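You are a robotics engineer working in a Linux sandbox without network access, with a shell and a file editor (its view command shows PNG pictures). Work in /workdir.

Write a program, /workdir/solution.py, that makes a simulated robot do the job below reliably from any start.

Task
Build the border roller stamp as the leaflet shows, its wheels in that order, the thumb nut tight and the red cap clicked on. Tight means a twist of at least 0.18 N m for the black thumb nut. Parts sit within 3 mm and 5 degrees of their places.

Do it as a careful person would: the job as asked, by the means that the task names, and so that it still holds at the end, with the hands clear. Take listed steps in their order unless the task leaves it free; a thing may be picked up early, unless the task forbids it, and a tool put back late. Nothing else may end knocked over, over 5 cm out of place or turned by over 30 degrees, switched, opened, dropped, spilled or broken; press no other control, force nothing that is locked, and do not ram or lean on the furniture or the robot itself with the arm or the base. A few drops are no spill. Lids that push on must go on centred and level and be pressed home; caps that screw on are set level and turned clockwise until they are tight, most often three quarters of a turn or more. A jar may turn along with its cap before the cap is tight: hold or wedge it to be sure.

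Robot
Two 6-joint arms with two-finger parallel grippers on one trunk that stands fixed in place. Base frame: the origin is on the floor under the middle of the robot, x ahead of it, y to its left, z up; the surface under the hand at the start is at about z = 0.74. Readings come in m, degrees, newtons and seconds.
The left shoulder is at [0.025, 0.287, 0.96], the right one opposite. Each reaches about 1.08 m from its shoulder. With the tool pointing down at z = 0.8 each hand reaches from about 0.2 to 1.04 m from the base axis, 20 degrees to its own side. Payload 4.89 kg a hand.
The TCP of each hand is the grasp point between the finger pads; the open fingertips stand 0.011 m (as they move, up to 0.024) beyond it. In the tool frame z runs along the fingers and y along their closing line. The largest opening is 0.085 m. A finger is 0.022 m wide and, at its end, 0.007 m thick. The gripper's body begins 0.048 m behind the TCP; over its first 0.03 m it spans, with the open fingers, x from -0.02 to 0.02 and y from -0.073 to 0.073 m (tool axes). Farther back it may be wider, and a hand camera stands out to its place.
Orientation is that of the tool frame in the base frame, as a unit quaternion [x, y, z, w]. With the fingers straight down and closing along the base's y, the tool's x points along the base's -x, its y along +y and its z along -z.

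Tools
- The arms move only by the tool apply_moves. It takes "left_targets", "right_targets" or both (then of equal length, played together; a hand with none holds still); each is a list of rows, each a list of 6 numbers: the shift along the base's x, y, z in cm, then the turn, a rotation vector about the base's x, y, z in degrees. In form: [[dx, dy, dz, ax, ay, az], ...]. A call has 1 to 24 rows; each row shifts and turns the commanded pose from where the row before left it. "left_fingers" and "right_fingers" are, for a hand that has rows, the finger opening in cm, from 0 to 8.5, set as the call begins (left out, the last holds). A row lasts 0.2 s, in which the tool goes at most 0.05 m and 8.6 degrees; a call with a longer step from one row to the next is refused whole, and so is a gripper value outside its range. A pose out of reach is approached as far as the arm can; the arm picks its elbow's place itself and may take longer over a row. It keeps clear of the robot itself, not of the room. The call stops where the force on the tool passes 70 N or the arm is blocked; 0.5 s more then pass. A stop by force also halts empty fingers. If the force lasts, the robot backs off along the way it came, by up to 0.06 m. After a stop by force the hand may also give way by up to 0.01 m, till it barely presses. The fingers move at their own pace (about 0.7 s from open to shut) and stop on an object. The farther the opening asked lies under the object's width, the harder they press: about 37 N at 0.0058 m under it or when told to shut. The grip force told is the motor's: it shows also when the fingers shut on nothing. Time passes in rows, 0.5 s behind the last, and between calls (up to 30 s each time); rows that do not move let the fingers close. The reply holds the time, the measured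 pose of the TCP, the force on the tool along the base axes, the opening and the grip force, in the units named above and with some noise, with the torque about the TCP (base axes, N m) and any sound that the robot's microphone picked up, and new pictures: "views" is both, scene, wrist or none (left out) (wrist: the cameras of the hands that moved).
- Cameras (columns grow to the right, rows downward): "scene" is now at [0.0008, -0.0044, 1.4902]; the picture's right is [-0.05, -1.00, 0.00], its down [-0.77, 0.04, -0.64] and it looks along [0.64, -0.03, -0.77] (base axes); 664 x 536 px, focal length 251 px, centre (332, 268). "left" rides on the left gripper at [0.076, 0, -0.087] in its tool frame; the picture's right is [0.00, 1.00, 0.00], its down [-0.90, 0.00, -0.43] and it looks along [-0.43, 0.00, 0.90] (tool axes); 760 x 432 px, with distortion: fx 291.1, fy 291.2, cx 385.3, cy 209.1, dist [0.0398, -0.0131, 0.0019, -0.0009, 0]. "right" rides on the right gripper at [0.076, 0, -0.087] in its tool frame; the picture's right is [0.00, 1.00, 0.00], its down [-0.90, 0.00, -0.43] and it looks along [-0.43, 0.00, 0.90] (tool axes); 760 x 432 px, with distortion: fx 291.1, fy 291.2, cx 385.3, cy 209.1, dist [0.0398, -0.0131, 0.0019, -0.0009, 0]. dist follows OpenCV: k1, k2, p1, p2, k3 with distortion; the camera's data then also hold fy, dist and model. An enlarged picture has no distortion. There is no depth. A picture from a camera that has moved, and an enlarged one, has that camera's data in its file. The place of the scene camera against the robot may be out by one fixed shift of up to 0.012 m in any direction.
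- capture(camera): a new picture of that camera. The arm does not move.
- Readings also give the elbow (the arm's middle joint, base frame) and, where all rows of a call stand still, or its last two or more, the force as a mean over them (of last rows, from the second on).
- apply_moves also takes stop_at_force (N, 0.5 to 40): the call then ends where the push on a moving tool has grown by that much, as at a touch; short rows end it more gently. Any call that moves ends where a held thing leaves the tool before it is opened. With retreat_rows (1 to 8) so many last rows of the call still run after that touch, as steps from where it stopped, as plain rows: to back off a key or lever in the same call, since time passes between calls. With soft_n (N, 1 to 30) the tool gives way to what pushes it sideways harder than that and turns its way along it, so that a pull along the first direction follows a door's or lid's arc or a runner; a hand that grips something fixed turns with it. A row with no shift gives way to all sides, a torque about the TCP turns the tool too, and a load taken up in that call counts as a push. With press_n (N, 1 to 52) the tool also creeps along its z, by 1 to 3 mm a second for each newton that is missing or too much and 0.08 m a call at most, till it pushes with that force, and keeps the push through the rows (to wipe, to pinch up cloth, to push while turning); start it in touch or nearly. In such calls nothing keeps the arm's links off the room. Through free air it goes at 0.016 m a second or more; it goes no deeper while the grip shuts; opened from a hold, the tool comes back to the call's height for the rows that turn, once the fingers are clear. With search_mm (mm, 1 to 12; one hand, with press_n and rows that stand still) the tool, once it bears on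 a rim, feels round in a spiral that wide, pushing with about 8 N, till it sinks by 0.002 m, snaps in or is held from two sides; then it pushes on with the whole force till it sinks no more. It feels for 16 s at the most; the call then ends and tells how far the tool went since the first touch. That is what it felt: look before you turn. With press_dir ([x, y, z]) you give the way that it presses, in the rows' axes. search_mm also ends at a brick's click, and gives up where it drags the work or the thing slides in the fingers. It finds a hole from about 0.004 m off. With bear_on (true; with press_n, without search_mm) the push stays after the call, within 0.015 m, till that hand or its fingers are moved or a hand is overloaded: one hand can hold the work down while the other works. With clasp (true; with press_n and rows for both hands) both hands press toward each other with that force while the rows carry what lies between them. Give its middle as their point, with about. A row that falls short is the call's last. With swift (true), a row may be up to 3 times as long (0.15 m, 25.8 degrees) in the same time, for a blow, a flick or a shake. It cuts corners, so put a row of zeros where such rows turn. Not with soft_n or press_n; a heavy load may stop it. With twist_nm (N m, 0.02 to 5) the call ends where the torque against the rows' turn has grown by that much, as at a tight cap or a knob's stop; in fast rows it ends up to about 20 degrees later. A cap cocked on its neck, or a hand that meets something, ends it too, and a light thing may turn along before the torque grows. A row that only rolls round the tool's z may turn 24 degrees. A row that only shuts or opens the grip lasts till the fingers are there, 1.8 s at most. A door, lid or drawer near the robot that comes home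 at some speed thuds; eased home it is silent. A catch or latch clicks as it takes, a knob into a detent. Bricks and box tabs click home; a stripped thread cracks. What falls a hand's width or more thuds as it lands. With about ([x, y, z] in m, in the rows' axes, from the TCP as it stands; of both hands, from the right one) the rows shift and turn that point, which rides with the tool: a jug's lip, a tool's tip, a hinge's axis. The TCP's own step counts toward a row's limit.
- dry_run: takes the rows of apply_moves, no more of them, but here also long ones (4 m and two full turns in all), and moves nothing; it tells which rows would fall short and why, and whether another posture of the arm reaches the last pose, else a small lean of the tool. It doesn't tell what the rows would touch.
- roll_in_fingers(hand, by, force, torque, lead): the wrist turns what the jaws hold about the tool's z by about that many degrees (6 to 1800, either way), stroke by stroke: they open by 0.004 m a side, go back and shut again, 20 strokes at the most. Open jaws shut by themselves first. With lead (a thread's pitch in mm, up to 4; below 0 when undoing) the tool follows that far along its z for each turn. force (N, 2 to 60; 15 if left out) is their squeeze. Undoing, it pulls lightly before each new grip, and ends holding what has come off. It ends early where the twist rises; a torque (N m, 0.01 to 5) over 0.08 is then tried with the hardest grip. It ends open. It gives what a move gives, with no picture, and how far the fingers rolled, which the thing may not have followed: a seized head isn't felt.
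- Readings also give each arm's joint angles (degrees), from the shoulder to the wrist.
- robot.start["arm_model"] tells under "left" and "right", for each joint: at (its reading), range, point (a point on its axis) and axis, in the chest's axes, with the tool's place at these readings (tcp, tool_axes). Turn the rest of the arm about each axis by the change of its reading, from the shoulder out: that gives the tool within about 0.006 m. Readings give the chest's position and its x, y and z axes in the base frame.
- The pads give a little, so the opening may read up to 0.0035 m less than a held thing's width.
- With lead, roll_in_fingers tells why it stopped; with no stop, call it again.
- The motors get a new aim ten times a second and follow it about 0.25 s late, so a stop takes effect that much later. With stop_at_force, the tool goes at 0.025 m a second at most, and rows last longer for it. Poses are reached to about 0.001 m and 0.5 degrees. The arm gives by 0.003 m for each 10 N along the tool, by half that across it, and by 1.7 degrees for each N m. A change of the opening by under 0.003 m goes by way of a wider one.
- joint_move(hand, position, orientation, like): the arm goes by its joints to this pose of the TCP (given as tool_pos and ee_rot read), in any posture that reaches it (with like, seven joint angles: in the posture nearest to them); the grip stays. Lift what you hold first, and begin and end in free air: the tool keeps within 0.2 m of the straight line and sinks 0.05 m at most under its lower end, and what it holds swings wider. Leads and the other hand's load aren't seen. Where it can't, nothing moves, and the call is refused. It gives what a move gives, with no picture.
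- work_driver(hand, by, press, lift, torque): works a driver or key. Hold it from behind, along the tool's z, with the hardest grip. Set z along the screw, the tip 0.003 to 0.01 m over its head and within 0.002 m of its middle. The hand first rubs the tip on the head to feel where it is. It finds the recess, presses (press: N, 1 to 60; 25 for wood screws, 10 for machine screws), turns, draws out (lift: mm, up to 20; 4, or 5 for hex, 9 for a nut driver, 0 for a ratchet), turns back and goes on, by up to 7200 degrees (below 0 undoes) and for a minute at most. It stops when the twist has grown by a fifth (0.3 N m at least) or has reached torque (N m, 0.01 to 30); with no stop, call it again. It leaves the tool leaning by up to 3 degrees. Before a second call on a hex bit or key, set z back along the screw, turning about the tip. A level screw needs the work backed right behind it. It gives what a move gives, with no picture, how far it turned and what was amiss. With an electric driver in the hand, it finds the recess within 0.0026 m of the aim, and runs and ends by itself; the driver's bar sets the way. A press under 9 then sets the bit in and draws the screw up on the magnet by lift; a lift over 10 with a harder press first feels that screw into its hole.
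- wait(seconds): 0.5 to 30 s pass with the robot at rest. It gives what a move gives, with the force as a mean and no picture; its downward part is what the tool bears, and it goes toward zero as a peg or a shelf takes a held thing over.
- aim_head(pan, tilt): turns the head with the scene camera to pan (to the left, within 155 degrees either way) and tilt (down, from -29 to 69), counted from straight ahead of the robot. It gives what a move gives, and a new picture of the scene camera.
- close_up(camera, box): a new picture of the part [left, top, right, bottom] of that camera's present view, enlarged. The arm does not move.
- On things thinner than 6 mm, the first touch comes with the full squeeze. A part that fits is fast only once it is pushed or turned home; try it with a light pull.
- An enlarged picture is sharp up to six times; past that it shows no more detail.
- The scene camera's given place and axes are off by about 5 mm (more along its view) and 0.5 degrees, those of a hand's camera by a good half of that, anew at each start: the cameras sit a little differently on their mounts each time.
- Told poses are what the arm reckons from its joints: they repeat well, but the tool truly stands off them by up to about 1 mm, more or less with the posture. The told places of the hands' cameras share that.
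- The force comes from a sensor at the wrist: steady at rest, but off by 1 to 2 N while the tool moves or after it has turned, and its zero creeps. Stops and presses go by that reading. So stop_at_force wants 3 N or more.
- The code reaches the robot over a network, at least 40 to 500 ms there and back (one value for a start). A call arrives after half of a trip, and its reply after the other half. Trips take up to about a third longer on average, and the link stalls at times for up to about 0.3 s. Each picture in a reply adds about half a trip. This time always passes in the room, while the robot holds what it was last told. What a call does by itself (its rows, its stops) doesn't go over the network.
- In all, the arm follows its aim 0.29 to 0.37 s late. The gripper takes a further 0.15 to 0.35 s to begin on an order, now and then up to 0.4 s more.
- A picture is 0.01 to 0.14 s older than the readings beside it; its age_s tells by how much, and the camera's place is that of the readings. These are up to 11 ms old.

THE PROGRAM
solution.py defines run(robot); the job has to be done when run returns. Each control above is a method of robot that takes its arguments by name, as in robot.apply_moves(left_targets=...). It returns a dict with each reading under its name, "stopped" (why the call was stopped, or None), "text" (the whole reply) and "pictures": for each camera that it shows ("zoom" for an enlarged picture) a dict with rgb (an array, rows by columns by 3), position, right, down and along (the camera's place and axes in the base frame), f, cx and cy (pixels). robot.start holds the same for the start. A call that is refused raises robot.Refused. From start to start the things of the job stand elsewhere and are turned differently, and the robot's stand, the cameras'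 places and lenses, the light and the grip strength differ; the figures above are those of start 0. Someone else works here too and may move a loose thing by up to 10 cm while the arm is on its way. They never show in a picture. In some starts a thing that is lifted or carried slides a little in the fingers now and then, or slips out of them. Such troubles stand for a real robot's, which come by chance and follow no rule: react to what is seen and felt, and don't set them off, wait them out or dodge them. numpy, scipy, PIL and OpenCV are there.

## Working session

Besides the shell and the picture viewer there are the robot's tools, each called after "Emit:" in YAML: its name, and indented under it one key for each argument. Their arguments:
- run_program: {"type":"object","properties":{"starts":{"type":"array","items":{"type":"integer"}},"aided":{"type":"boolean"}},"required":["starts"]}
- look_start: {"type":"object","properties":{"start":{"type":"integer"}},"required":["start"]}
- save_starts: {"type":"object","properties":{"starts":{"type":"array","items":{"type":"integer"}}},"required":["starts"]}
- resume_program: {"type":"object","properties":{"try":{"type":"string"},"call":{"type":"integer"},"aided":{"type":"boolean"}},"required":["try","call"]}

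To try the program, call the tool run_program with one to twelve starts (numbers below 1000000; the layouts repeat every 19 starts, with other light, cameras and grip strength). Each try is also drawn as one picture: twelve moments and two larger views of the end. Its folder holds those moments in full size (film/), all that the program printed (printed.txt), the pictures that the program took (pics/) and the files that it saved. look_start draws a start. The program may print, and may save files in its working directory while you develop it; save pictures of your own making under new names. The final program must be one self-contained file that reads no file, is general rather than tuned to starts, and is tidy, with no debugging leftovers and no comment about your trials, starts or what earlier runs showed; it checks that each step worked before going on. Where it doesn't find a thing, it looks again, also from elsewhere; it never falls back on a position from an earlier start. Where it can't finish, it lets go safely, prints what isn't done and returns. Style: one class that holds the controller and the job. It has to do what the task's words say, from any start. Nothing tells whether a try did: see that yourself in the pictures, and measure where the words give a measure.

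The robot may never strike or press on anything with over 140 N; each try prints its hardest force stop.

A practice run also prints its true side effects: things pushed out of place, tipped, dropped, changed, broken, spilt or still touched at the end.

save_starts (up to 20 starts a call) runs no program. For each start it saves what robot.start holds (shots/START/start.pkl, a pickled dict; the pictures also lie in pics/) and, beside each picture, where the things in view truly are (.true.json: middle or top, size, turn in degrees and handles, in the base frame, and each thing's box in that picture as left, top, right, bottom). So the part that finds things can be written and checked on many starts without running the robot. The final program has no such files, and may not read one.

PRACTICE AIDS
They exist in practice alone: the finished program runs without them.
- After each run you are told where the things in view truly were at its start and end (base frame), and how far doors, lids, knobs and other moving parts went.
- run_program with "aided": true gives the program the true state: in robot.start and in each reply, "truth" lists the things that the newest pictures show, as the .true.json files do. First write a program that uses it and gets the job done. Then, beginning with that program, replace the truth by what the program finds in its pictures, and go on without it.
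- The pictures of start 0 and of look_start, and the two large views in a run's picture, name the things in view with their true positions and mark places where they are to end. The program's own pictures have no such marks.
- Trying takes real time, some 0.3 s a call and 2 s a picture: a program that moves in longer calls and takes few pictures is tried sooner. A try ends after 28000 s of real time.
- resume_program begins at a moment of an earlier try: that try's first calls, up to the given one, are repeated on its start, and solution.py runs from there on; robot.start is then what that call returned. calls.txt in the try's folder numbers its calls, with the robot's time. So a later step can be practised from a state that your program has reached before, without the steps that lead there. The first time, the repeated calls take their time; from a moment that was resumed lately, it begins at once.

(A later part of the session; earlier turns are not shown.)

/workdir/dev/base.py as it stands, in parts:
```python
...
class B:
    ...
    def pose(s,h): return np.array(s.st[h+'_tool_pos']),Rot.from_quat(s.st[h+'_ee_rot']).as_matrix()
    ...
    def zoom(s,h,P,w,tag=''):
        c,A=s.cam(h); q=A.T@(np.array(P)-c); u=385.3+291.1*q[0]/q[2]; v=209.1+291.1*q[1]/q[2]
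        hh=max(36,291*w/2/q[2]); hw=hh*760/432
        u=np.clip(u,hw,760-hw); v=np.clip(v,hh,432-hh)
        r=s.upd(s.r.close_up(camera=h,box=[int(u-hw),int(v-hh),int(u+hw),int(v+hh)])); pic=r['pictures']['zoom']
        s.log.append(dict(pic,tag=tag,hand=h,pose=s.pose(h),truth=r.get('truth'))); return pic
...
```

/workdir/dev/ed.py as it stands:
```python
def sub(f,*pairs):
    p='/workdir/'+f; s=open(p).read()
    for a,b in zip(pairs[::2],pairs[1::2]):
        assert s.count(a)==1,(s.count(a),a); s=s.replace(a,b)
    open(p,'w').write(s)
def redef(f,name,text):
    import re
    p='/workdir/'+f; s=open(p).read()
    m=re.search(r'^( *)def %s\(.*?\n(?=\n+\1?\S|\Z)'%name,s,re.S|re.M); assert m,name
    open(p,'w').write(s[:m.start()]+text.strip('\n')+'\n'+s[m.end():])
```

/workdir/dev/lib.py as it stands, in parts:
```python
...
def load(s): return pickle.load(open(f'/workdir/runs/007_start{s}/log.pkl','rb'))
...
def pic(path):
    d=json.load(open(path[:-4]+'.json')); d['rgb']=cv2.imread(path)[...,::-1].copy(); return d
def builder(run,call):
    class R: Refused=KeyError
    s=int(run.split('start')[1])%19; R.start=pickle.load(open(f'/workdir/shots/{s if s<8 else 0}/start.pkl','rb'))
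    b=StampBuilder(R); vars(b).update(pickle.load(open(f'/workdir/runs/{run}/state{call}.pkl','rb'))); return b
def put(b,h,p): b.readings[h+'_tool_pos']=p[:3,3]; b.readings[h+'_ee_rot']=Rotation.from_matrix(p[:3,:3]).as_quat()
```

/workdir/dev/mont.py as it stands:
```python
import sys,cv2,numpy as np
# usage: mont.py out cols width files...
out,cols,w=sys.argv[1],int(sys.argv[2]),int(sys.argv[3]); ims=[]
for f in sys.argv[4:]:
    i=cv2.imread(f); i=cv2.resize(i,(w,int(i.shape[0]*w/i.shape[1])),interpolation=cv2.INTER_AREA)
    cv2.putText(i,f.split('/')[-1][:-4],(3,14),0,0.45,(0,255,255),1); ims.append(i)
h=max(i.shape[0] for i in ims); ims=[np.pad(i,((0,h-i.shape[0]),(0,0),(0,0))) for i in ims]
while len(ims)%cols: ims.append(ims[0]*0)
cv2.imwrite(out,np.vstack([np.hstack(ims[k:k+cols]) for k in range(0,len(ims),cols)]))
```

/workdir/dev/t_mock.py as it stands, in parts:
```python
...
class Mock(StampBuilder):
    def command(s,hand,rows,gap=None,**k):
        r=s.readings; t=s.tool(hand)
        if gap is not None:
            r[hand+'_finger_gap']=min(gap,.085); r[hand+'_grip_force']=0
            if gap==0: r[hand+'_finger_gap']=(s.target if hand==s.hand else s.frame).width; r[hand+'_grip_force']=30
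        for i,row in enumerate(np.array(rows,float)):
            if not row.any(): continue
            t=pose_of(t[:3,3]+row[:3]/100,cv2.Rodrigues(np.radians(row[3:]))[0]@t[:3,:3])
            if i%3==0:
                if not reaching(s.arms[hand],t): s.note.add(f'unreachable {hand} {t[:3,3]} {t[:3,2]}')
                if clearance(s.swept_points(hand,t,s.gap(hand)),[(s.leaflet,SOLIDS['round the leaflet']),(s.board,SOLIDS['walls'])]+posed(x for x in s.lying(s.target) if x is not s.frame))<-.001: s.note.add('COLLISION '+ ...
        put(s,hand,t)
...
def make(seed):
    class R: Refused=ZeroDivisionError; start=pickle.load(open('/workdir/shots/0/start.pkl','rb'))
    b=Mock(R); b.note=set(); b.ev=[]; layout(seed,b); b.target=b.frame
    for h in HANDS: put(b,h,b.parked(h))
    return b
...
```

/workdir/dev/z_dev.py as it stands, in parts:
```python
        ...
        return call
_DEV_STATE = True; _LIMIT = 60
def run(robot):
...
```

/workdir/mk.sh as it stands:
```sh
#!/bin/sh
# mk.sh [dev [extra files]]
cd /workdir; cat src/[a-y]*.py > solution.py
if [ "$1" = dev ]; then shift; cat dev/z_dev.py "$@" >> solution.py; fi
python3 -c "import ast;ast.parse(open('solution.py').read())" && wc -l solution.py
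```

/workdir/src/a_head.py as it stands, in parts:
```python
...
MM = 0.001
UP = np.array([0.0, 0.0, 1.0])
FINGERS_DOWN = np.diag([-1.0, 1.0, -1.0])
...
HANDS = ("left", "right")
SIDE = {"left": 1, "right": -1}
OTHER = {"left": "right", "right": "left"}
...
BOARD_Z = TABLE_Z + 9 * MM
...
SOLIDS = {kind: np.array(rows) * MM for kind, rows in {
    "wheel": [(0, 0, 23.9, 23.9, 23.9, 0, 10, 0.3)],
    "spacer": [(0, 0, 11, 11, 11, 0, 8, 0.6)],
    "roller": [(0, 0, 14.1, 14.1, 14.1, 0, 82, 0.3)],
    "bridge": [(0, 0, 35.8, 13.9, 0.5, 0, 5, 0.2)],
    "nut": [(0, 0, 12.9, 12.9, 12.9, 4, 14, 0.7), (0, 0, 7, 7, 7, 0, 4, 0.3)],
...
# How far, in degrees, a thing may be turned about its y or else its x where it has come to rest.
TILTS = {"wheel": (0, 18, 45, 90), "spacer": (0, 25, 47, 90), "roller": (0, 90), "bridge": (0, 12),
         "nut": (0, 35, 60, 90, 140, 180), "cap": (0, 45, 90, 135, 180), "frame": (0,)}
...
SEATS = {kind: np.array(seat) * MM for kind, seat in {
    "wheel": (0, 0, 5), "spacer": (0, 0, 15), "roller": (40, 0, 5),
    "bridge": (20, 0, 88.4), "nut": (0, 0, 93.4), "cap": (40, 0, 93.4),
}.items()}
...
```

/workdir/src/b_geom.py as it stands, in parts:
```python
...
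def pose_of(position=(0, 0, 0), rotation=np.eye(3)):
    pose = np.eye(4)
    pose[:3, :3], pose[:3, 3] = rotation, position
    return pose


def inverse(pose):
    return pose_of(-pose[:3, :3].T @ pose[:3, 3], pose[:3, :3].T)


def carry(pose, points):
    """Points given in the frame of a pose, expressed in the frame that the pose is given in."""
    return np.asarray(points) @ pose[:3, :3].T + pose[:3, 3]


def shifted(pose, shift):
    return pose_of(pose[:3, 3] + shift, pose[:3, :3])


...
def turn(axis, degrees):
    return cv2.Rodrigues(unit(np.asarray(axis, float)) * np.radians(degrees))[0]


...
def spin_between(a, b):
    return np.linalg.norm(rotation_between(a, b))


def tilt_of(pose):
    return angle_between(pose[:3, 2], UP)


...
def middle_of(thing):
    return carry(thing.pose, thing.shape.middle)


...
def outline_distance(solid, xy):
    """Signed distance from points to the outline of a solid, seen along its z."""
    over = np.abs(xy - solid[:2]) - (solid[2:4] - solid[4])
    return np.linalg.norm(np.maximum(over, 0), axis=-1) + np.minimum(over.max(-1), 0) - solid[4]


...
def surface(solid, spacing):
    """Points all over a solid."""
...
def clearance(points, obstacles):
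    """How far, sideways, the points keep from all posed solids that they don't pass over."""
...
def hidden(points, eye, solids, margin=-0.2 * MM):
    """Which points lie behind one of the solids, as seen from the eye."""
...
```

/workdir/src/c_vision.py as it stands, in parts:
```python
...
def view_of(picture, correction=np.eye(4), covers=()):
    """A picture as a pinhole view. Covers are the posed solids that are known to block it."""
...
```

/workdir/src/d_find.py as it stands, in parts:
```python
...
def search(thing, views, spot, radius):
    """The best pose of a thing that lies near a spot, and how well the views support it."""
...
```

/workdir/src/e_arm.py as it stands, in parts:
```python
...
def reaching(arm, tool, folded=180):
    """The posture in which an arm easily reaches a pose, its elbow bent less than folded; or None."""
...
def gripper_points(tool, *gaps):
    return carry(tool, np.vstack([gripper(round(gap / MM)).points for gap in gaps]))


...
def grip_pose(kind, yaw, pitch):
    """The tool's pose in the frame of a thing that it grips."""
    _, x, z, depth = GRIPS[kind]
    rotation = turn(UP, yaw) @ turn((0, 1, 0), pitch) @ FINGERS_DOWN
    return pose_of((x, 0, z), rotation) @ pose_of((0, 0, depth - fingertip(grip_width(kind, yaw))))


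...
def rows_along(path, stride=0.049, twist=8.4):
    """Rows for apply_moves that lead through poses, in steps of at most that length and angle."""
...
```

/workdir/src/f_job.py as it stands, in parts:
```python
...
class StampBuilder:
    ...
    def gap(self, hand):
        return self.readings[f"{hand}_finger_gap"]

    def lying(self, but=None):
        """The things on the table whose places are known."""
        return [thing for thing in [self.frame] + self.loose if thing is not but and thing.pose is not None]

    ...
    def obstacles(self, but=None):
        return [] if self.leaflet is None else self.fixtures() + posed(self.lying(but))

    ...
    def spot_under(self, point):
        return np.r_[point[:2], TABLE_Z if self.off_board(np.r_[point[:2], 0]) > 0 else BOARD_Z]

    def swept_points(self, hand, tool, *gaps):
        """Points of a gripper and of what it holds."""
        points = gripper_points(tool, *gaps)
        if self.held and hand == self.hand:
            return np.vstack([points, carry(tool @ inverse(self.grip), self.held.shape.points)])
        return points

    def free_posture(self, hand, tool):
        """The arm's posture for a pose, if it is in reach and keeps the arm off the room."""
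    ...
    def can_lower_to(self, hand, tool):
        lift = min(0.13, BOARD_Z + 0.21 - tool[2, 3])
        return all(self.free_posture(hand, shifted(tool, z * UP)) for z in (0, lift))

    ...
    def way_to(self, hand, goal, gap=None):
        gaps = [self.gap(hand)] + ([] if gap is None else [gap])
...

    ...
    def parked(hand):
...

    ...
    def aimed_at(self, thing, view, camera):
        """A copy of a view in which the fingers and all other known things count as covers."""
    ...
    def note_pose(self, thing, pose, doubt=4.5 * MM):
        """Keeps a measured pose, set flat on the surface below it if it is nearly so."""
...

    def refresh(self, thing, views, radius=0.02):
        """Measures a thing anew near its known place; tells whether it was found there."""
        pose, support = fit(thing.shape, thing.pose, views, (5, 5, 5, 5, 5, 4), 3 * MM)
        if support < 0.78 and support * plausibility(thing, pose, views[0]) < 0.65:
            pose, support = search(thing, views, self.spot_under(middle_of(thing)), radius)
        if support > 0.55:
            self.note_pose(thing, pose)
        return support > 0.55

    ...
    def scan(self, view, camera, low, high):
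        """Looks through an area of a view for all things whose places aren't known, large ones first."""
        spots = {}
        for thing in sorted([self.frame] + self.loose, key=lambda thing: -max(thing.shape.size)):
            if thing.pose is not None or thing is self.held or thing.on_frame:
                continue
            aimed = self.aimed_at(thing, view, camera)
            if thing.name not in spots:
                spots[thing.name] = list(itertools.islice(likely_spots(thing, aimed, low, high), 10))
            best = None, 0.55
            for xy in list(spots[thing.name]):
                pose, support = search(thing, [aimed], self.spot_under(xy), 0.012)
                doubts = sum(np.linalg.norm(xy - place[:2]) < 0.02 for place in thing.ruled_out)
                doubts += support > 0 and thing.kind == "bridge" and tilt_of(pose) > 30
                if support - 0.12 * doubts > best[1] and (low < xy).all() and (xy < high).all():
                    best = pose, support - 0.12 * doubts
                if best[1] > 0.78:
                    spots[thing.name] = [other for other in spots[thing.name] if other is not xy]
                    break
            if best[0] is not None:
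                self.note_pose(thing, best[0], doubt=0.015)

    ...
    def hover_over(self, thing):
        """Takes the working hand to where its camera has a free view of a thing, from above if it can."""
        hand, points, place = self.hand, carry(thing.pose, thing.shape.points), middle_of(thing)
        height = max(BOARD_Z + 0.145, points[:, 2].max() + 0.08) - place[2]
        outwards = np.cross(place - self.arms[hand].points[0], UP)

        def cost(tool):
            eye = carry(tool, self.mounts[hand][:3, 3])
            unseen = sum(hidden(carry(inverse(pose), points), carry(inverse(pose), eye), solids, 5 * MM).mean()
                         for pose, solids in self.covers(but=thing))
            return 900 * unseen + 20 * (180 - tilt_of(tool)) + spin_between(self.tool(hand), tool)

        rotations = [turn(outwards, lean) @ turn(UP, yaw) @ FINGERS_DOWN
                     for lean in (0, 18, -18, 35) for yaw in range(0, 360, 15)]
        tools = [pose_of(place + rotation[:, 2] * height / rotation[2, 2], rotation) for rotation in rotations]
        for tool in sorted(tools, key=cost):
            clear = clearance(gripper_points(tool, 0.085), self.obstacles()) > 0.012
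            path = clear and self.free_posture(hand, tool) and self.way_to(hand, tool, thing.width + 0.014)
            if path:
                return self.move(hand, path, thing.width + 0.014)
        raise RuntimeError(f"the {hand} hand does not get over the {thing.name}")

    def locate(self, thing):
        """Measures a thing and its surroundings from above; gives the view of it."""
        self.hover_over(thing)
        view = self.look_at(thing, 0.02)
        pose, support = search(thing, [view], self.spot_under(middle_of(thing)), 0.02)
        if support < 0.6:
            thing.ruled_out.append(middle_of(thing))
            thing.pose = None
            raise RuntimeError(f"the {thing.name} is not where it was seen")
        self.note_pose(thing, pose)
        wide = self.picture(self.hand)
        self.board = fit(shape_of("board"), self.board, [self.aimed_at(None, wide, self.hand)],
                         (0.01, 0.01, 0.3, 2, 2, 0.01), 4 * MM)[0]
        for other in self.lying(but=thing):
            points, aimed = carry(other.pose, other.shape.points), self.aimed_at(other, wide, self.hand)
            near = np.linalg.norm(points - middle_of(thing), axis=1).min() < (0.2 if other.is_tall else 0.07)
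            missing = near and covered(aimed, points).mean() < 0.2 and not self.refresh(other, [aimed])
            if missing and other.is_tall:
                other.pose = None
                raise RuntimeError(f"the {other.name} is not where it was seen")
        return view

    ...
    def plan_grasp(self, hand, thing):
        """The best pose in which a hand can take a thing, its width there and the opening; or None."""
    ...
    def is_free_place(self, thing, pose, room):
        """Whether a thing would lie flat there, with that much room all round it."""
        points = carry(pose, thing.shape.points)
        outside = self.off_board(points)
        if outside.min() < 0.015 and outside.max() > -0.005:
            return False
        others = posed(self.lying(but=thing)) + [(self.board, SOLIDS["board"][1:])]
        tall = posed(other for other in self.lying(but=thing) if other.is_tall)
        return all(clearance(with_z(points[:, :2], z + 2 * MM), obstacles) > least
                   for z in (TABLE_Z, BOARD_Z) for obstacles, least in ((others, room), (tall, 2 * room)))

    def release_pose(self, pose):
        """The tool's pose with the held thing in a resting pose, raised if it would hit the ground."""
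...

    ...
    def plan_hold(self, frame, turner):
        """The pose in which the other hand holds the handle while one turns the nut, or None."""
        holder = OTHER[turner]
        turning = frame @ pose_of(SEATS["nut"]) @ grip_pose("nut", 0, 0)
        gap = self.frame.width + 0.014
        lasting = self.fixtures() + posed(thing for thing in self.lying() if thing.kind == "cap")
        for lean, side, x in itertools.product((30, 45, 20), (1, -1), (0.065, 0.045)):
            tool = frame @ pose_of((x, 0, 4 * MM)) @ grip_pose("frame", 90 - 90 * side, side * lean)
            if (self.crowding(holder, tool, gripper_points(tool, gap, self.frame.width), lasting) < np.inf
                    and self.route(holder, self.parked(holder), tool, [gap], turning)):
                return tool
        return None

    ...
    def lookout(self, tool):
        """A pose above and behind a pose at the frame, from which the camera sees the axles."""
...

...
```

View /workdir/runs/014_start21/v088_FAIL_locate.jpg

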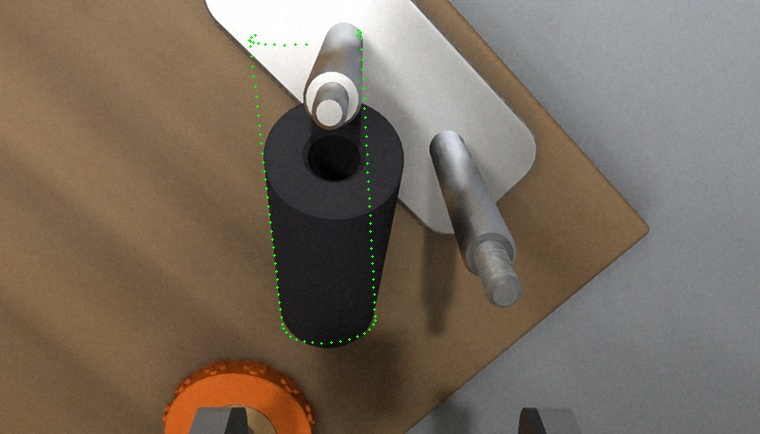

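```bash
cd /workdir/dev && ls ../runs/014_start26/state* && cat > /tmp/q.py <<'E'
import sys; sys.path.insert(0,'/workdir/dev')
from lib import *
import glob
st=sorted(int(s.split('state')[1][:-4]) for s in glob.glob('/workdir/runs/014_start26/state*.pkl'))
b=builder('014_start26',st[0])
print(b.board[:3,3],b.leaflet[:3,3])
for h in HANDS:
  tool = pose_of((0.66,0.2*SIDE[h], 0.9), turn(UP, 180 + 40 * SIDE[h]) @ turn((0, 1, 0), 50) @ FINGERS_DOWN)
  for low in (0,1):
    t = shifted(tool, (BOARD_Z + (0.025 if low else 0.115) - gripper_points(tool, .05)[:, 2].min()) * UP)
    p=reaching(b.arms[h],t); print(h,low,t[:3,3],'z',t[:3,2],'x',t[:3,0],p.angles); print(p.points)
print(b.arms['left'].limits)
E
python3 /tmp/q.py
```

```text
../runs/014_start26/state185.pkl
../runs/014_start26/state198.pkl
../runs/014_start26/state201.pkl
../runs/014_start26/state215.pkl
../runs/014_start26/state229.pkl
../runs/014_start26/state232.pkl
../runs/014_start26/state248.pkl
../runs/014_start26/state258.pkl
../runs/014_start26/state267.pkl
../runs/014_start26/state282.pkl
../runs/014_start26/state297.pkl
../runs/014_start26/state351.pkl
../runs/014_start26/state364.pkl
../runs/014_start26/state377.pkl
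../runs/014_start26/state390.pkl
../runs/014_start26/state401.pkl
../runs/014_start26/state406.pkl
../runs/014_start26/state419.pkl
../runs/014_start26/state432.pkl
../runs/014_start26/state44.pkl
../runs/014_start26/state445.pkl
../runs/014_start26/state458.pkl
../runs/014_start26/state471.pkl
../runs/014_start26/state492.pkl
[ 0.66 -0.06  0.74] [ 0.91 -0.07  0.87]
left 0 [0.66 0.2  0.89] z [ 0.59  0.49 -0.64] x [0.49 0.41 0.77] [  22.95   34.01  110.4   172.88  133.01 -128.49]
[[0.06 0.42 0.96]
 [0.01 0.29 0.96]
 [0.28 0.32 1.31]
 [0.49 0.23 0.99]
 [0.44 0.12 0.99]
 [0.58 0.13 0.98]]
left 1 [0.66 0.2  0.8 ] z [ 0.59  0.49 -0.64] x [0.49 0.41 0.77] [  22.95   45.2   110.02  183.69  133.   -128.49]
[[0.06 0.42 0.96]
 [0.01 0.29 0.96]
 [0.34 0.3  1.26]
 [0.49 0.23 0.9 ]
 [0.44 0.12 0.9 ]
 [0.58 0.13 0.89]]
right 0 [ 0.66 -0.2   0.89] z [ 0.59 -0.49 -0.64] x [ 0.49 -0.41  0.77] [  22.92   33.97  110.43  172.87  133.02 -128.47]
[[ 0.06 -0.42  0.96]
 [ 0.01 -0.29  0.96]
 [ 0.28 -0.32  1.31]
 [ 0.49 -0.23  0.99]
 [ 0.44 -0.12  0.99]
 [ 0.58 -0.13  0.98]]
right 1 [ 0.66 -0.2   0.8 ] z [ 0.59 -0.49 -0.64] x [ 0.49 -0.41  0.77] [  22.92   45.17  110.06  183.69  133.02 -128.47]
[[ 0.06 -0.42  0.96]
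 [ 0.01 -0.29  0.96]
 [ 0.34 -0.3   1.26]
 [ 0.49 -0.23  0.9 ]
 [ 0.44 -0.12  0.9 ]
 [ 0.58 -0.13  0.89]]
[[-170.  170.]
 [ -95.  112.]
 [   2.  164.]
 [ -66.  273.]
 [-170.  170.]
 [-175.  175.]]
```

```bash
cd /workdir && python3 dev/mont.py pics/m.png 2 700 runs/014_start26/film/03_137s.png runs/014_start26/film/04_203s.png
```

```text
(no output)
```

View /workdir/pics/m.png

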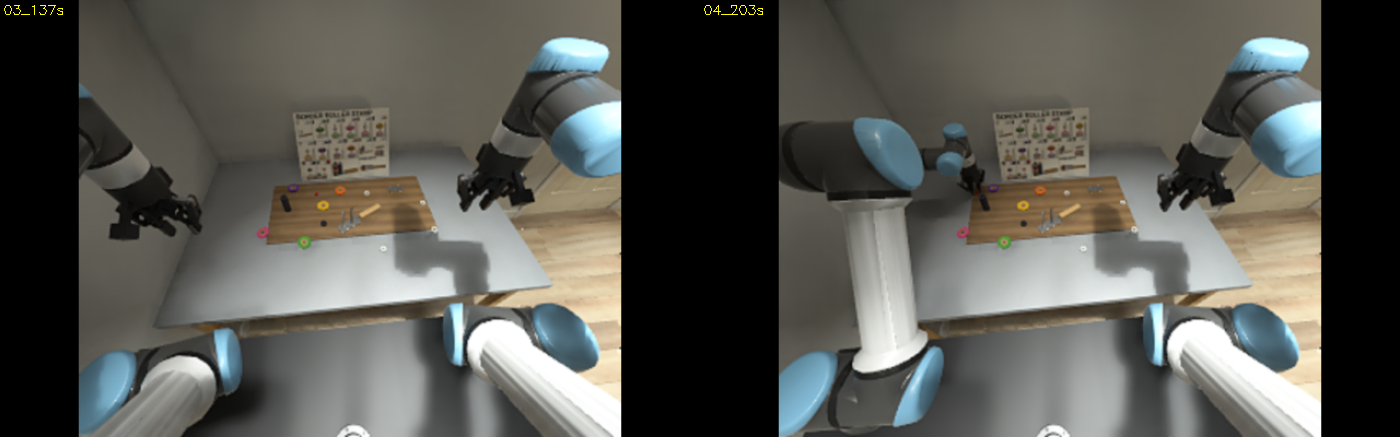

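```bash
cd /workdir/dev && ls ../runs/014_start26/pics | grep -E "^0(7[6-9]|8|9)" | tr '\n' ' '; cat > /tmp/q.py <<'E'
import sys; sys.path.insert(0,'/workdir/dev')
from lib import *
import glob
b=builder('014_start26',44)
for call,z0 in ((80,(0.742,0.078)),(93,(0.772,0.258))):
  f=glob.glob(f'/workdir/runs/014_start26/pics/{call:03d}*.png')[0]
  v=view_of(pic(f)); t=v.told@inverse(b.mounts['left']); t=shifted(t,-0.04*UP)
  cap=[x for x in b.loose if x.kind=='cap'][0]
  b.hand='left'; b.held=cap; b.grip=inverse(inverse(t)@pose_of((*z0,.749))); cap.pose=None
  b.readings['left_finger_gap']=.014; put(b,'right',b.parked('right'))
  t=shifted(t,(BOARD_Z+.12-b.swept_points('left',t,.014)[:,2].min())*UP); put(b,'left',t)
  tool = pose_of((0.66,0.2, 0.9), turn(UP, 220) @ turn((0, 1, 0), 50) @ FINGERS_DOWN)
  for low in (1,0):
    g = shifted(tool, (BOARD_Z + (0.025 if low else 0.115) - b.swept_points('left',tool, .05)[:, 2].min()) * UP)
    path=b.way_to('left',g); rows=rows_along([t,*path]); print(call,low,len(rows)); u=t
    for i,row in enumerate(rows):
      u=pose_of(u[:3,3]+row[:3]/100,cv2.Rodrigues(np.radians(row[3:]))[0]@u[:3,:3]); p=reaching(b.arms['left'],u)
      cam=carry(u,surface(MM*np.array((72, 0, 40, 30, 2, -130, -70, 0)),.01))
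      if i%2==1 and low: print(i+1,u[:3,3],'lean %.0f'%(180-tilt_of(u)),p.angles.round(),'cam-link',cdist(cam,p.links[:,None].reshape(6,-1,3)[:,:2].reshape(-1,3)).min().round(3), 'leaf %.3f'%clearance(gripper_points(u,.014),[(b.leaflet,SOLIDS['round the leaflet'])]))
E
python3 /tmp/q.py
```

```text
076_zoom.json 076_zoom.png 077_zoom.json 077_zoom.png 078_zoom.json 078_zoom.png 081_zoom.json 081_zoom.png 082_left.json 082_left.png 084_zoom.json 084_zoom.png 089_zoom.json 089_zoom.png 095_zoom.json 095_zoom.png 096_left.json 096_left.png 098_zoom.json 098_zoom.png Traceback (most recent call last):
  File "/tmp/q.py", line 6, in <module>
    f=glob.glob(f'/workdir/runs/014_start26/pics/{call:03d}*.png')[0]
      ~~~~~~~~~~~~~~~~~~~~~~~~~~~~~~~~~~~~~~~~~~~~~~~~~~~~~~~~~~~~^^^
IndexError: list index out of range
```

```bash
cd /workdir/dev && sed -i 's/((80,/((84,/; s/(93,(/(98,(/' /tmp/q.py && python3 /tmp/q.py
```

```text
84 1 23
2 [0.66 0.2  0.95] lean 3 [  9.  23.  91. 115.  92.   1.] cam-link 0.111 leaf inf
4 [0.66 0.2  0.96] lean 8 [ 11.  22.  93. 119.  97. -14.] cam-link 0.105 leaf inf
6 [0.66 0.2  0.98] lean 13 [ 12.  20.  94. 121. 101. -28.] cam-link 0.096 leaf inf
8 [0.66 0.2  0.99] lean 19 [ 14.  19.  95. 124. 106. -42.] cam-link 0.089 leaf inf
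10 [0.66 0.2  1.  ] lean 24 [ 16.  18.  96. 128. 110. -56.] cam-link 0.08 leaf inf
12 [0.66 0.2  1.01] lean 30 [ 17.  18.  98. 131. 115. -70.] cam-link 0.071 leaf inf
14 [0.66 0.2  1.02] lean 35 [ 19.  18. 100. 136. 120. -85.] cam-link 0.078 leaf inf
16 [0.66 0.2  1.02] lean 40 [ 20.  18. 102. 143. 124. -99.] cam-link 0.095 leaf inf
18 [0.66 0.2  1.01] lean 45 [  22.   20.  105.  150.  129. -114.] cam-link 0.106 leaf inf
20 [0.66 0.2  0.99] lean 50 [  23.   23.  107.  159.  133. -128.] cam-link 0.111 leaf inf
22 [0.66 0.2  0.94] lean 50 [  23.   28.  109.  166.  133. -128.] cam-link 0.111 leaf inf
84 0 22
98 1 24
2 [0.74 0.08 0.89] lean 2 [ 17.  41.  71. 113.  92.   9.] cam-link 0.112 leaf inf
4 [0.73 0.1  0.89] lean 8 [ 18.  38.  76. 119.  96.  -5.] cam-link 0.107 leaf inf
6 [0.72 0.11 0.9 ] lean 13 [ 18.  36.  82. 125. 101. -20.] cam-link 0.098 leaf inf
8 [0.71 0.12 0.9 ] lean 18 [ 19.  35.  86. 131. 105. -34.] cam-link 0.09 leaf inf
10 [0.71 0.13 0.9 ] lean 23 [ 20.  33.  91. 136. 109. -49.] cam-link 0.083 leaf inf
12 [0.7  0.15 0.9 ] lean 28 [ 20.  32.  95. 142. 114. -63.] cam-link 0.072 leaf inf
14 [0.69 0.16 0.9 ] lean 33 [ 21.  31.  99. 149. 118. -77.] cam-link 0.071 leaf inf
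16 [0.68 0.17 0.9 ] lean 38 [ 22.  31. 103. 155. 122. -92.] cam-link 0.086 leaf inf
18 [0.67 0.18 0.9 ] lean 43 [  22.   32.  106.  162.  127. -107.] cam-link 0.102 leaf inf
20 [0.66 0.19 0.9 ] lean 48 [  23.   32.  109.  168.  131. -121.] cam-link 0.108 leaf inf
22 [0.66 0.2  0.91] lean 50 [  23.   31.  110.  169.  133. -128.] cam-link 0.111 leaf inf
24 [0.66 0.2  0.82] lean 50 [  23.   42.  110.  181.  133. -128.] cam-link 0.111 leaf inf
98 0 23
```

```bash
cd /workdir/dev && cat > /tmp/q.py <<'E'
import sys; sys.path.insert(0,'/workdir/dev')
from t_mock import *
for seed in (102,116,118):
    b=make(seed); vars(b).update(pickle.load(open(f'/tmp/mock{seed}.pkl','rb')))
    print('==',seed,'board',b.board[:3,3],'leaf',b.leaflet[:3,3],'frame',b.frame.pose[:3,3],b.frame.pose[:2,0],'hand',b.hand,'held',b.held and b.held.name,'target',b.target.name,b.target.on_frame, 'next',b.loose[0].name)
    for h in HANDS:
        p=reaching(b.arms[h],b.tool(h)); print(h,b.tool(h)[:3,3],b.tool(h)[:3,2],b.tool(h)[:3,0],p and p.angles.round(),b.gap(h))
    print([(t.name,(t.pose[:3,3]*1000).round()) for t in b.lying() if np.linalg.norm(t.pose[:2,3]-b.target.true[:2,3])<.15])
E
python3 /tmp/q.py
```

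```text
== 102 board [0.67 0.   0.74] leaf [0.92 0.02 0.87] frame [0.65 0.19 0.75] [-0.71  0.71] hand right held None target green wheel False next green wheel
left [0.33 0.33 1.1 ] [-0. -0. -1.] [-1. -0.  0.] [-10. -34. 120.  85.  90. -10.] 0.04
right [ 0.95 -0.25  0.89] [ 0.3   0.06 -0.95] [-0.47 -0.86 -0.2 ] [  2.  55.  52. 124.  87. -58.] 0.063
[('spacer', array([ 949., -310.,  740.]))]
== 116 board [0.67 0.04 0.74] leaf [0.94 0.04 0.87] frame [ 0.73 -0.06  0.75] [-0.96 -0.29] hand right held None target frame False next nut
left [0.33 0.33 1.1 ] [-0. -0. -1.] [-1. -0.  0.] [-10. -34. 120.  85.  90. -10.] 0.04
right [ 0.73 -0.06  0.87] [-0. -0. -1.] [-0.96 -0.29  0.  ] [ 18.  43.  70. 113.  90.   1.] 0.038000000000000006
[('frame', array([732., -61., 749.])), ('red cap', array([798., -37., 756.]))]
== 118 board [0.76 0.04 0.74] leaf [1.01 0.04 0.87] frame [0.51 0.22 0.74] [ 0.26 -0.97] hand right held None target orange wheel True next orange wheel
left [0.33 0.33 1.1 ] [-0. -0. -1.] [-1. -0.  0.] [-10. -34. 120.  85.  90. -10.] 0.059000000000000004
right [0.51 0.22 0.89] [ 0.07 -0.25 -0.97] [-0.25  0.93 -0.26] [ 49.  51.  53.  95. 102. 125.] 0.059000000000000004
[('roller', array([ 921., -330.,  754.])), ('bridge', array([ 828., -174.,  757.]))]
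```

```bash
cd /workdir/dev && cat > /tmp/q.py <<'E'
import sys; sys.path.insert(0,'/workdir/dev')
from t_mock import *
def info(b,h,t,other):
    p=reaching(b.arms[h],t); o=reaching(b.arms[OTHER[h]],other)
    print('  ',h,t[:3,3],'free',b.free_posture(h,t) is not None, p and p.angles.round(),'links %.3f'%cdist(p.links,o.links).min(),'hand %.3f'%clearance(gripper_points(t,.06),[(other,SOLIDS['round a hand'])]),'obst %.3f'%clearance(gripper_points(t,.06),b.obstacles()))
b=make(118); vars(b).update(pickle.load(open(f'/tmp/mock118.pkl','rb')))
for z in (0,.02,.06,.1): info(b,'right',shifted(b.tool('right'),z*UP),b.tool('left'))
b=make(116); vars(b).update(pickle.load(open(f'/tmp/mock116.pkl','rb')))
hold=b.plan_hold(b.frame.pose,'right'); turning = b.frame.pose @ pose_of(SEATS["nut"]) @ grip_pose("nut", 0, 0)
print(turning[:3,3]*1000,b.tool('right')[:3,3]*1000)
for z in (0,.03,.1,.12,.14,.16,.2): 
    for o in (turning,b.tool('right')): info(b,'left',shifted(hold,z*UP),o)
E
python3 /tmp/q.py
```

```text
   right [0.51 0.22 0.89] free True [ 49.  51.  53.  95. 102. 125.] links 0.188 hand -0.003 obst 0.335
   right [0.51 0.22 0.91] free True [ 49.  50.  51.  93. 102. 125.] links 0.177 hand -0.003 obst 0.335
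   right [0.51 0.22 0.95] free True [ 49.  49.  47.  88. 102. 125.] links 0.162 hand -0.003 obst 0.335
   right [0.51 0.22 0.99] free True [ 49.  48.  42.  82. 102. 125.] links 0.155 hand 0.004 obst 0.335
[732.22 -60.87 869.11] [732.22 -60.87 871.61]Traceback (most recent call last):
  File "/tmp/q.py", line 12, in <module>
    for o in (turning,b.tool('right')): info(b,'left',shifted(hold,z*UP),o)
                                        ~~~~^^^^^^^^^^^^^^^^^^^^^^^^^^^^^^^
  File "/tmp/q.py", line 5, in info
    print('  ',h,t[:3,3],'free',b.free_posture(h,t) is not None, p and p.angles.round(),'links %.3f'%cdist(p.links,o.links).min(),'hand %.3f'%clearance(gripper_points(t,.06),[(other,SOLIDS['round a hand'])]),'obst %.3f'%clearance(gripper_points(t,.06),b.obstacles()))
                                                                                                                   ^^^^^^^
AttributeError: 'NoneType' object has no attribute 'links'
```

```bash
cd /workdir && sed -n 144,222p runs/014_start26/dev.txt | grep -i "bridge\|plan\|!!" | cut -c1-170; ls runs/014_start26 | grep -E "^v(18|19|20|21)" | tr '\n' ' '; python3 dev/mont.py pics/m.png 2 700 runs/014_start26/v185_FAIL_locate.jpg runs/014_start26/v19*_loc_bridge.jpg
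```

```text
 395.0 #176  X dropped bridge [0.609, -0.12, 0.773] 0
 395.0 #176  recover bridge
 395.0 #176   seek bridge
 400.0 #183       bridge at [487.  65. 753.] tilt 54.7 ERR [-122.4  184.8  -19.8] tt 0
 400.0 #183  pick bridge
 400.0 #183    plan right None
 400.0 #183    plan left None
 432.2 #185   !! locate RuntimeError('the bridge is not where it was seen') 0.042 0.1 fits [0.13 0.12 0.33 0.35 0.33 0.39 0.25]
 432.2 #185  recover bridge
 432.2 #185   seek bridge
 437.5 #192       bridge None
 464.9 #194      bridge at [ 609. -128.  759.] tilt 12.7 ERR [  0.5  -8.1 -13.8] tt 0
 464.9 #194  pick bridge
 464.9 #194    plan right None
 464.9 #194    plan left None
 494.0 #198    plan right None
 494.0 #198   make_room bridge
 494.0 #198     plan left None
 494.0 #198     plan right None
 494.0 #198   !! pick RuntimeError('the fingers do not get at the bridge') 0.0425 0.1 fits [0.76 0.88 0.77 0.88 0.55 0.58 0.91 0.79]
 494.0 #198  recover bridge
 494.0 #198  pick bridge
 494.0 #198    plan left None
 494.0 #198    plan right None
 509.9 #201    plan right None
 509.9 #201   make_room bridge
 509.9 #201     plan left None
 509.9 #201     plan right None
 509.9 #201   !! pick RuntimeError('the fingers do not get at the bridge') 0.0425 0.1 fits [0.63 0.67 0.51 0.52 0.69 0.84 0.89 0.81]
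 509.9 #201  recover bridge
 509.9 #201   seek bridge
v183_scan.jpg v185_FAIL_locate.jpg v192_scan.jpg v194_scan.jpg v198_FAIL_pick.jpg v198_loc_bridge.jpg v201_FAIL_pick.jpg v201_loc_bridge.jpg v208_scan.jpg v210_scan.jpg v212_scan.jpg v215_FAIL_locate.jpg 
```

View /workdir/pics/m.png

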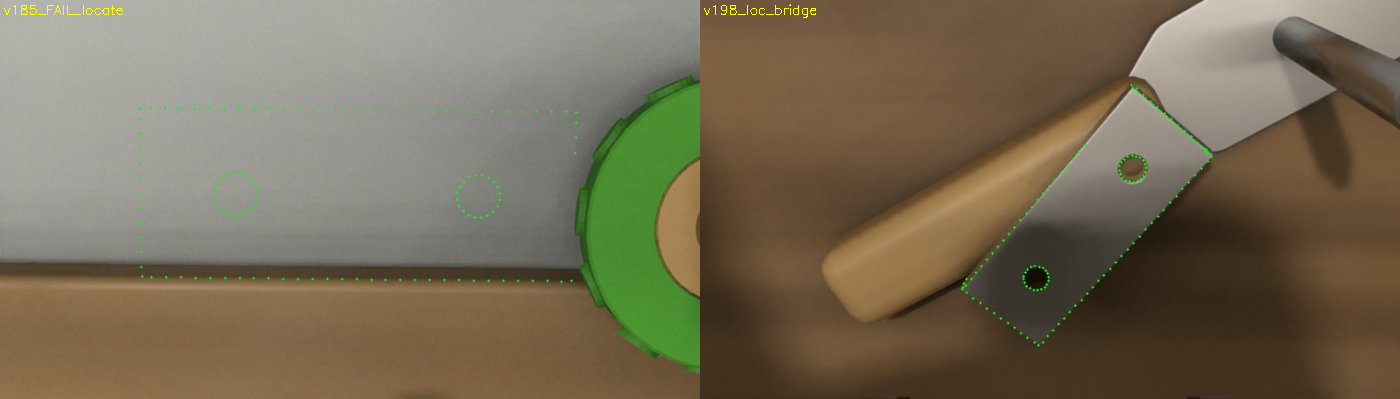

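```bash
cd /workdir/dev && cat > /tmp/e.py <<'E'
import sys; sys.path.insert(0,'/workdir/dev')
from ed import *
sub('src/f_job.py',
'''    def refresh(self, thing, views, radius=0.02):
''','''    def search_near(self, thing, views, point, radius):
        """The best pose and support of a thing near a point, on the ground or on the frame's handle."""
        spots, frame, handle = [self.spot_under(point)], self.frame.pose, SOLIDS["frame"][0]
        if thing is not self.frame and frame is not None:
            if outline_distance(handle, carry(inverse(frame), spots[0])[:2]) < radius:
                spots.append(np.r_[point[:2], frame[2, 3] + handle[6]])
        return max((search(thing, views, spot, radius) for spot in spots), key=lambda found: found[1])

    def refresh(self, thing, views):
''',
'search(thing, views, self.spot_under(middle_of(thing)), radius)','self.search_near(thing, views, middle_of(thing), 0.02)',
'search(thing, [aimed], self.spot_under(xy), 0.012)','self.search_near(thing, [aimed], xy, 0.012)',
'search(thing, [view], self.spot_under(middle_of(thing)), 0.02)','self.search_near(thing, [view], middle_of(thing), 0.02)',
'turning = frame @ pose_of(SEATS["nut"]) @ grip_pose("nut", 0, 0)','turning = pose_of(carry(frame, SEATS["nut"] + 0.03 * UP), FINGERS_DOWN)',
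'''            return False

        def can_work(''','''            return False
        if any(np.linalg.norm((frame - self.parked(hand))[:2, 3]) < 0.25 for hand in HANDS):
            return False

        def can_work(''')
E
python3 /tmp/e.py; grep -l . ../runs/014_start26/pics/*.json | wc -l; cat > /tmp/q.py <<'E'
import sys; sys.path.insert(0,'/workdir/dev')
from lib import *
b=builder('014_start26',198); th=[t for t in b.loose if t.kind=='bridge'][0]
print(middle_of(th)*1000,tilt_of(th.pose),b.frame.pose[:3,3])
for f in sorted(glob.glob('/workdir/runs/014_start26/pics/*zoom.png')):
    d=json.load(open(f[:-4]+'.json'))
    if np.linalg.norm(d['position']-(b.tool('right')@b.mounts['right'])[:3,3])<.001: break
print(f); v=b.aimed_at(th,view_of(pic(f),b.corrections['right']),'right')
p,s=b.search_near(th,[v],middle_of(th),.02); b.note_pose(th,p); print(s,middle_of(th)*1000,tilt_of(th.pose)); print(b.plan_grasp('right',th))
E
python3 /tmp/q.py
```

```text
287
[ 610.04 -119.63  770.17] 3.0030772368949923 [ 0.54 -0.03  0.75]
/workdir/runs/014_start26/pics/232_zoom.png
0.8711077253793912 [ 608.79 -119.81  773.21] 5.492119956075123e-18
(array([[-0.77,  0.63,  0.  ,  0.61],
       [ 0.63,  0.77, -0.  , -0.12],
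       [-0.  ,  0.  , -1.  ,  0.79],
       [ 0.  ,  0.  ,  0.  ,  1.  ]]), np.float64(0.028), np.float64(0.042))
```

```bash
cd /workdir/dev && cat > /tmp/q.py <<'E'
import sys; sys.path.insert(0,'/workdir/dev')
from lib import *
b=builder('014_start21',88); th=[t for t in b.loose if t.kind=='roller'][0]
h=b.hand
for f in sorted(glob.glob('/workdir/runs/014_start21/pics/*zoom.png')):
    d=json.load(open(f[:-4]+'.json'))
    if np.linalg.norm(d['position']-(b.tool(h)@b.mounts[h])[:3,3])<.001: break
print(f); v=b.aimed_at(th,view_of(pic(f),b.corrections[h]),h)
for T in ((0,90),(0,45,90),(0,25,50,90)):
  TILTS['roller']=T; t0=time.time()
  p,s=b.search_near(th,[v],np.array([.665,.195,.79]),.02); b.note_pose(th,p); print(s,middle_of(th)*1000,tilt_of(th.pose),time.time()-t0); print(b.plan_grasp(h,th))
E
python3 /tmp/q.py
```

```text
/workdir/runs/014_start21/pics/108_zoom.png
0.3267620920319278 [650.8  197.93 790.91] 4.204583680363683 0.33825206756591797
(array([[-0.99,  0.08,  0.07,  0.65],
       [ 0.08,  1.  ,  0.03,  0.2 ],
       [-0.06,  0.04, -1.  ,  0.84],
       [ 0.  ,  0.  ,  0.  ,  1.  ]]), np.float64(0.028), np.float64(0.042))
0.9220289324925025 [660.41 200.27 787.67] 45.595590271872766 0.4471426010131836
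(array([[-0.28, -0.83,  0.49,  0.64],
       [-0.87,  0.44,  0.24,  0.18],
       [-0.42, -0.36, -0.84,  0.81],
       [ 0.  ,  0.  ,  0.  ,  1.  ]]), np.float64(0.028), np.float64(0.036000000000000004))
0.803515362920747 [660.4  200.25 787.73] 45.52918817384543 0.5426630973815918
(array([[-0.28, -0.83,  0.49,  0.64],
       [-0.87,  0.44,  0.24,  0.18],
       [-0.42, -0.36, -0.84,  0.81],
       [ 0.  ,  0.  ,  0.  ,  1.  ]]), np.float64(0.028), np.float64(0.036000000000000004))
```

```bash
cd /workdir && sed -i 's/"roller": (0, 90), "bridge"/"roller": (0, 45, 90), "bridge"/' src/a_head.py && ./mk.sh && awk 'length>110{print FILENAME":"FNR": "length": "$0}' src/*.py; awk 'length>100' solution.py | wc -l; python3 -m pyflakes solution.py 2>&1 | head; python3 -m black --version; python3 -m ruff --version
```

```text
1683 solution.py
src/f_job.py:91: 114:         if room < 2 * MM or clearance(points + 0.13 * UP, obstacles) < 0.014 or not self.can_lower_to(hand, tool):
src/f_job.py:228: 112:         reply = self.robot.close_up(camera=camera, box=np.r_[middle - half, middle + half].astype(int).tolist())
src/f_job.py:400: 111:             unseen = sum(hidden(carry(inverse(pose), points), carry(inverse(pose), eye), solids, 5 * MM).mean()
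src/f_job.py:406: 111:         tools = [pose_of(place + rotation[:, 2] * height / rotation[2, 2], rotation) for rotation in rotations]
src/f_job.py:586: 114:                 cost = abs(tilt) + 5 * (self.release_pose(pose) - tool)[2, 3] / MM + 0.1 * spin_between(now, tool)
src/f_job.py:671: 115:             options.append((lift + 0.1 * abs((yaw + 90) % 180 - 90) + 0.02 * spin_between(now, tool), place, tool))
src/f_job.py:686: 114:         lift = self.frame.pose[2, 3] + 0.124 - self.swept_points(self.hand, tool, self.gap(self.hand))[:, 2].min()
src/f_job.py:718: 115:         tools = [self.lookout(above @ pose_of(rotation=turn(UP, yaw) @ FINGERS_DOWN)) for yaw in range(0, 360, 90)]
100
python3.13: No module named pyflakes
python3.13: No module named black
python3.13: No module named ruff
```

```bash
cd /workdir/dev && cat > /tmp/e.py <<'E'
import sys; sys.path.insert(0,'/workdir/dev')
from ed import *
sub('src/f_job.py',
'''        if room < 2 * MM or clearance(points + 0.13 * UP, obstacles) < 0.014 or not self.can_lower_to(hand, tool):
            return np.inf
        return 2 * max(0.0, 7 - room / MM)
''','''        if room < 2 * MM or clearance(points + 0.13 * UP, obstacles) < 0.014:
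            return np.inf
        return 2 * max(0.0, 7 - room / MM) if self.can_lower_to(hand, tool) else np.inf
''',
'''        reply = self.robot.close_up(camera=camera, box=np.r_[middle - half, middle + half].astype(int).tolist())
''','''        box = np.r_[middle - half, middle + half].astype(int)
        reply = self.robot.close_up(camera=camera, box=box.tolist())
''',
'''            unseen = sum(hidden(carry(inverse(pose), points), carry(inverse(pose), eye), solids, 5 * MM).mean()
                         for pose, solids in self.covers(but=thing))
''','''            unseen = sum(hidden(carry(local, points), carry(local, eye), solids, 5 * MM).mean()
                         for local, solids in covers)
''',
'''        outwards = np.cross(place - self.arms[hand].points[0], UP)
''','''        outwards = np.cross(place - self.arms[hand].points[0], UP)
        covers = [(inverse(pose), solids) for pose, solids in self.covers(but=thing)]
''',
'''        rotations = [turn(outwards, lean) @ turn(UP, yaw) @ FINGERS_DOWN
                     for lean in (0, 18, -18, 35) for yaw in range(0, 360, 15)]
        tools = [pose_of(place + rotation[:, 2] * height / rotation[2, 2], rotation) for rotation in rotations]
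''','''        rotations = [turn(outwards, lean) @ turn(UP, yaw) @ FINGERS_DOWN
                     for lean in (0, 18, -18, 35) for yaw in range(0, 360, 15)]
        tools = [pose_of(place + axes[:, 2] * height / axes[2, 2], axes) for axes in rotations]
''',
'''                cost = abs(tilt) + 5 * (self.release_pose(pose) - tool)[2, 3] / MM + 0.1 * spin_between(now, tool)
''','''                fall = (self.release_pose(pose) - tool)[2, 3]
                cost = abs(tilt) + 5 * fall / MM + 0.1 * spin_between(now, tool)
''',
'''            options.append((lift + 0.1 * abs((yaw + 90) % 180 - 90) + 0.02 * spin_between(now, tool), place, tool))
''','''            askew = abs((yaw + 90) % 180 - 90)
            options.append((lift + 0.1 * askew + 0.02 * spin_between(now, tool), place, tool))
''',
'''        lift = self.frame.pose[2, 3] + 0.124 - self.swept_points(self.hand, tool, self.gap(self.hand))[:, 2].min()
''','''        lowest = self.swept_points(self.hand, tool, self.gap(self.hand))[:, 2].min()
        lift = self.frame.pose[2, 3] + 0.124 - lowest
''',
'''        tools = [self.lookout(above @ pose_of(rotation=turn(UP, yaw) @ FINGERS_DOWN)) for yaw in range(0, 360, 90)]
''','''        tools = [self.lookout(above @ pose_of(rotation=turn(UP, yaw) @ FINGERS_DOWN))
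                 for yaw in range(0, 360, 90)]
''')
E
python3 /tmp/e.py; (timeout 500 python3 t_mock.py 116,3,5 > /tmp/s1.txt &) ; timeout 500 python3 t_mock.py 118,4,6; sleep 20; cat /tmp/s1.txt
```

```text
118 43s ok | fra↓0°0, rol↓90°-0, rol↓0°0 x2 
4 28s ok | cap↓20°4 
6 51s ok |  
116 42s ok | spa↓0°4, cap↓90°0, cap↓20°4 
3 36s ok | nut↓10°1 
5 36s ok | fra↓0°-0, cap↓20°4 
```

```bash
cd /workdir && ./mk.sh dev && sed -i 's/_LIMIT = 60/_LIMIT = 100/' solution.py dev/z_dev.py
```

```text
1792 solution.py
```

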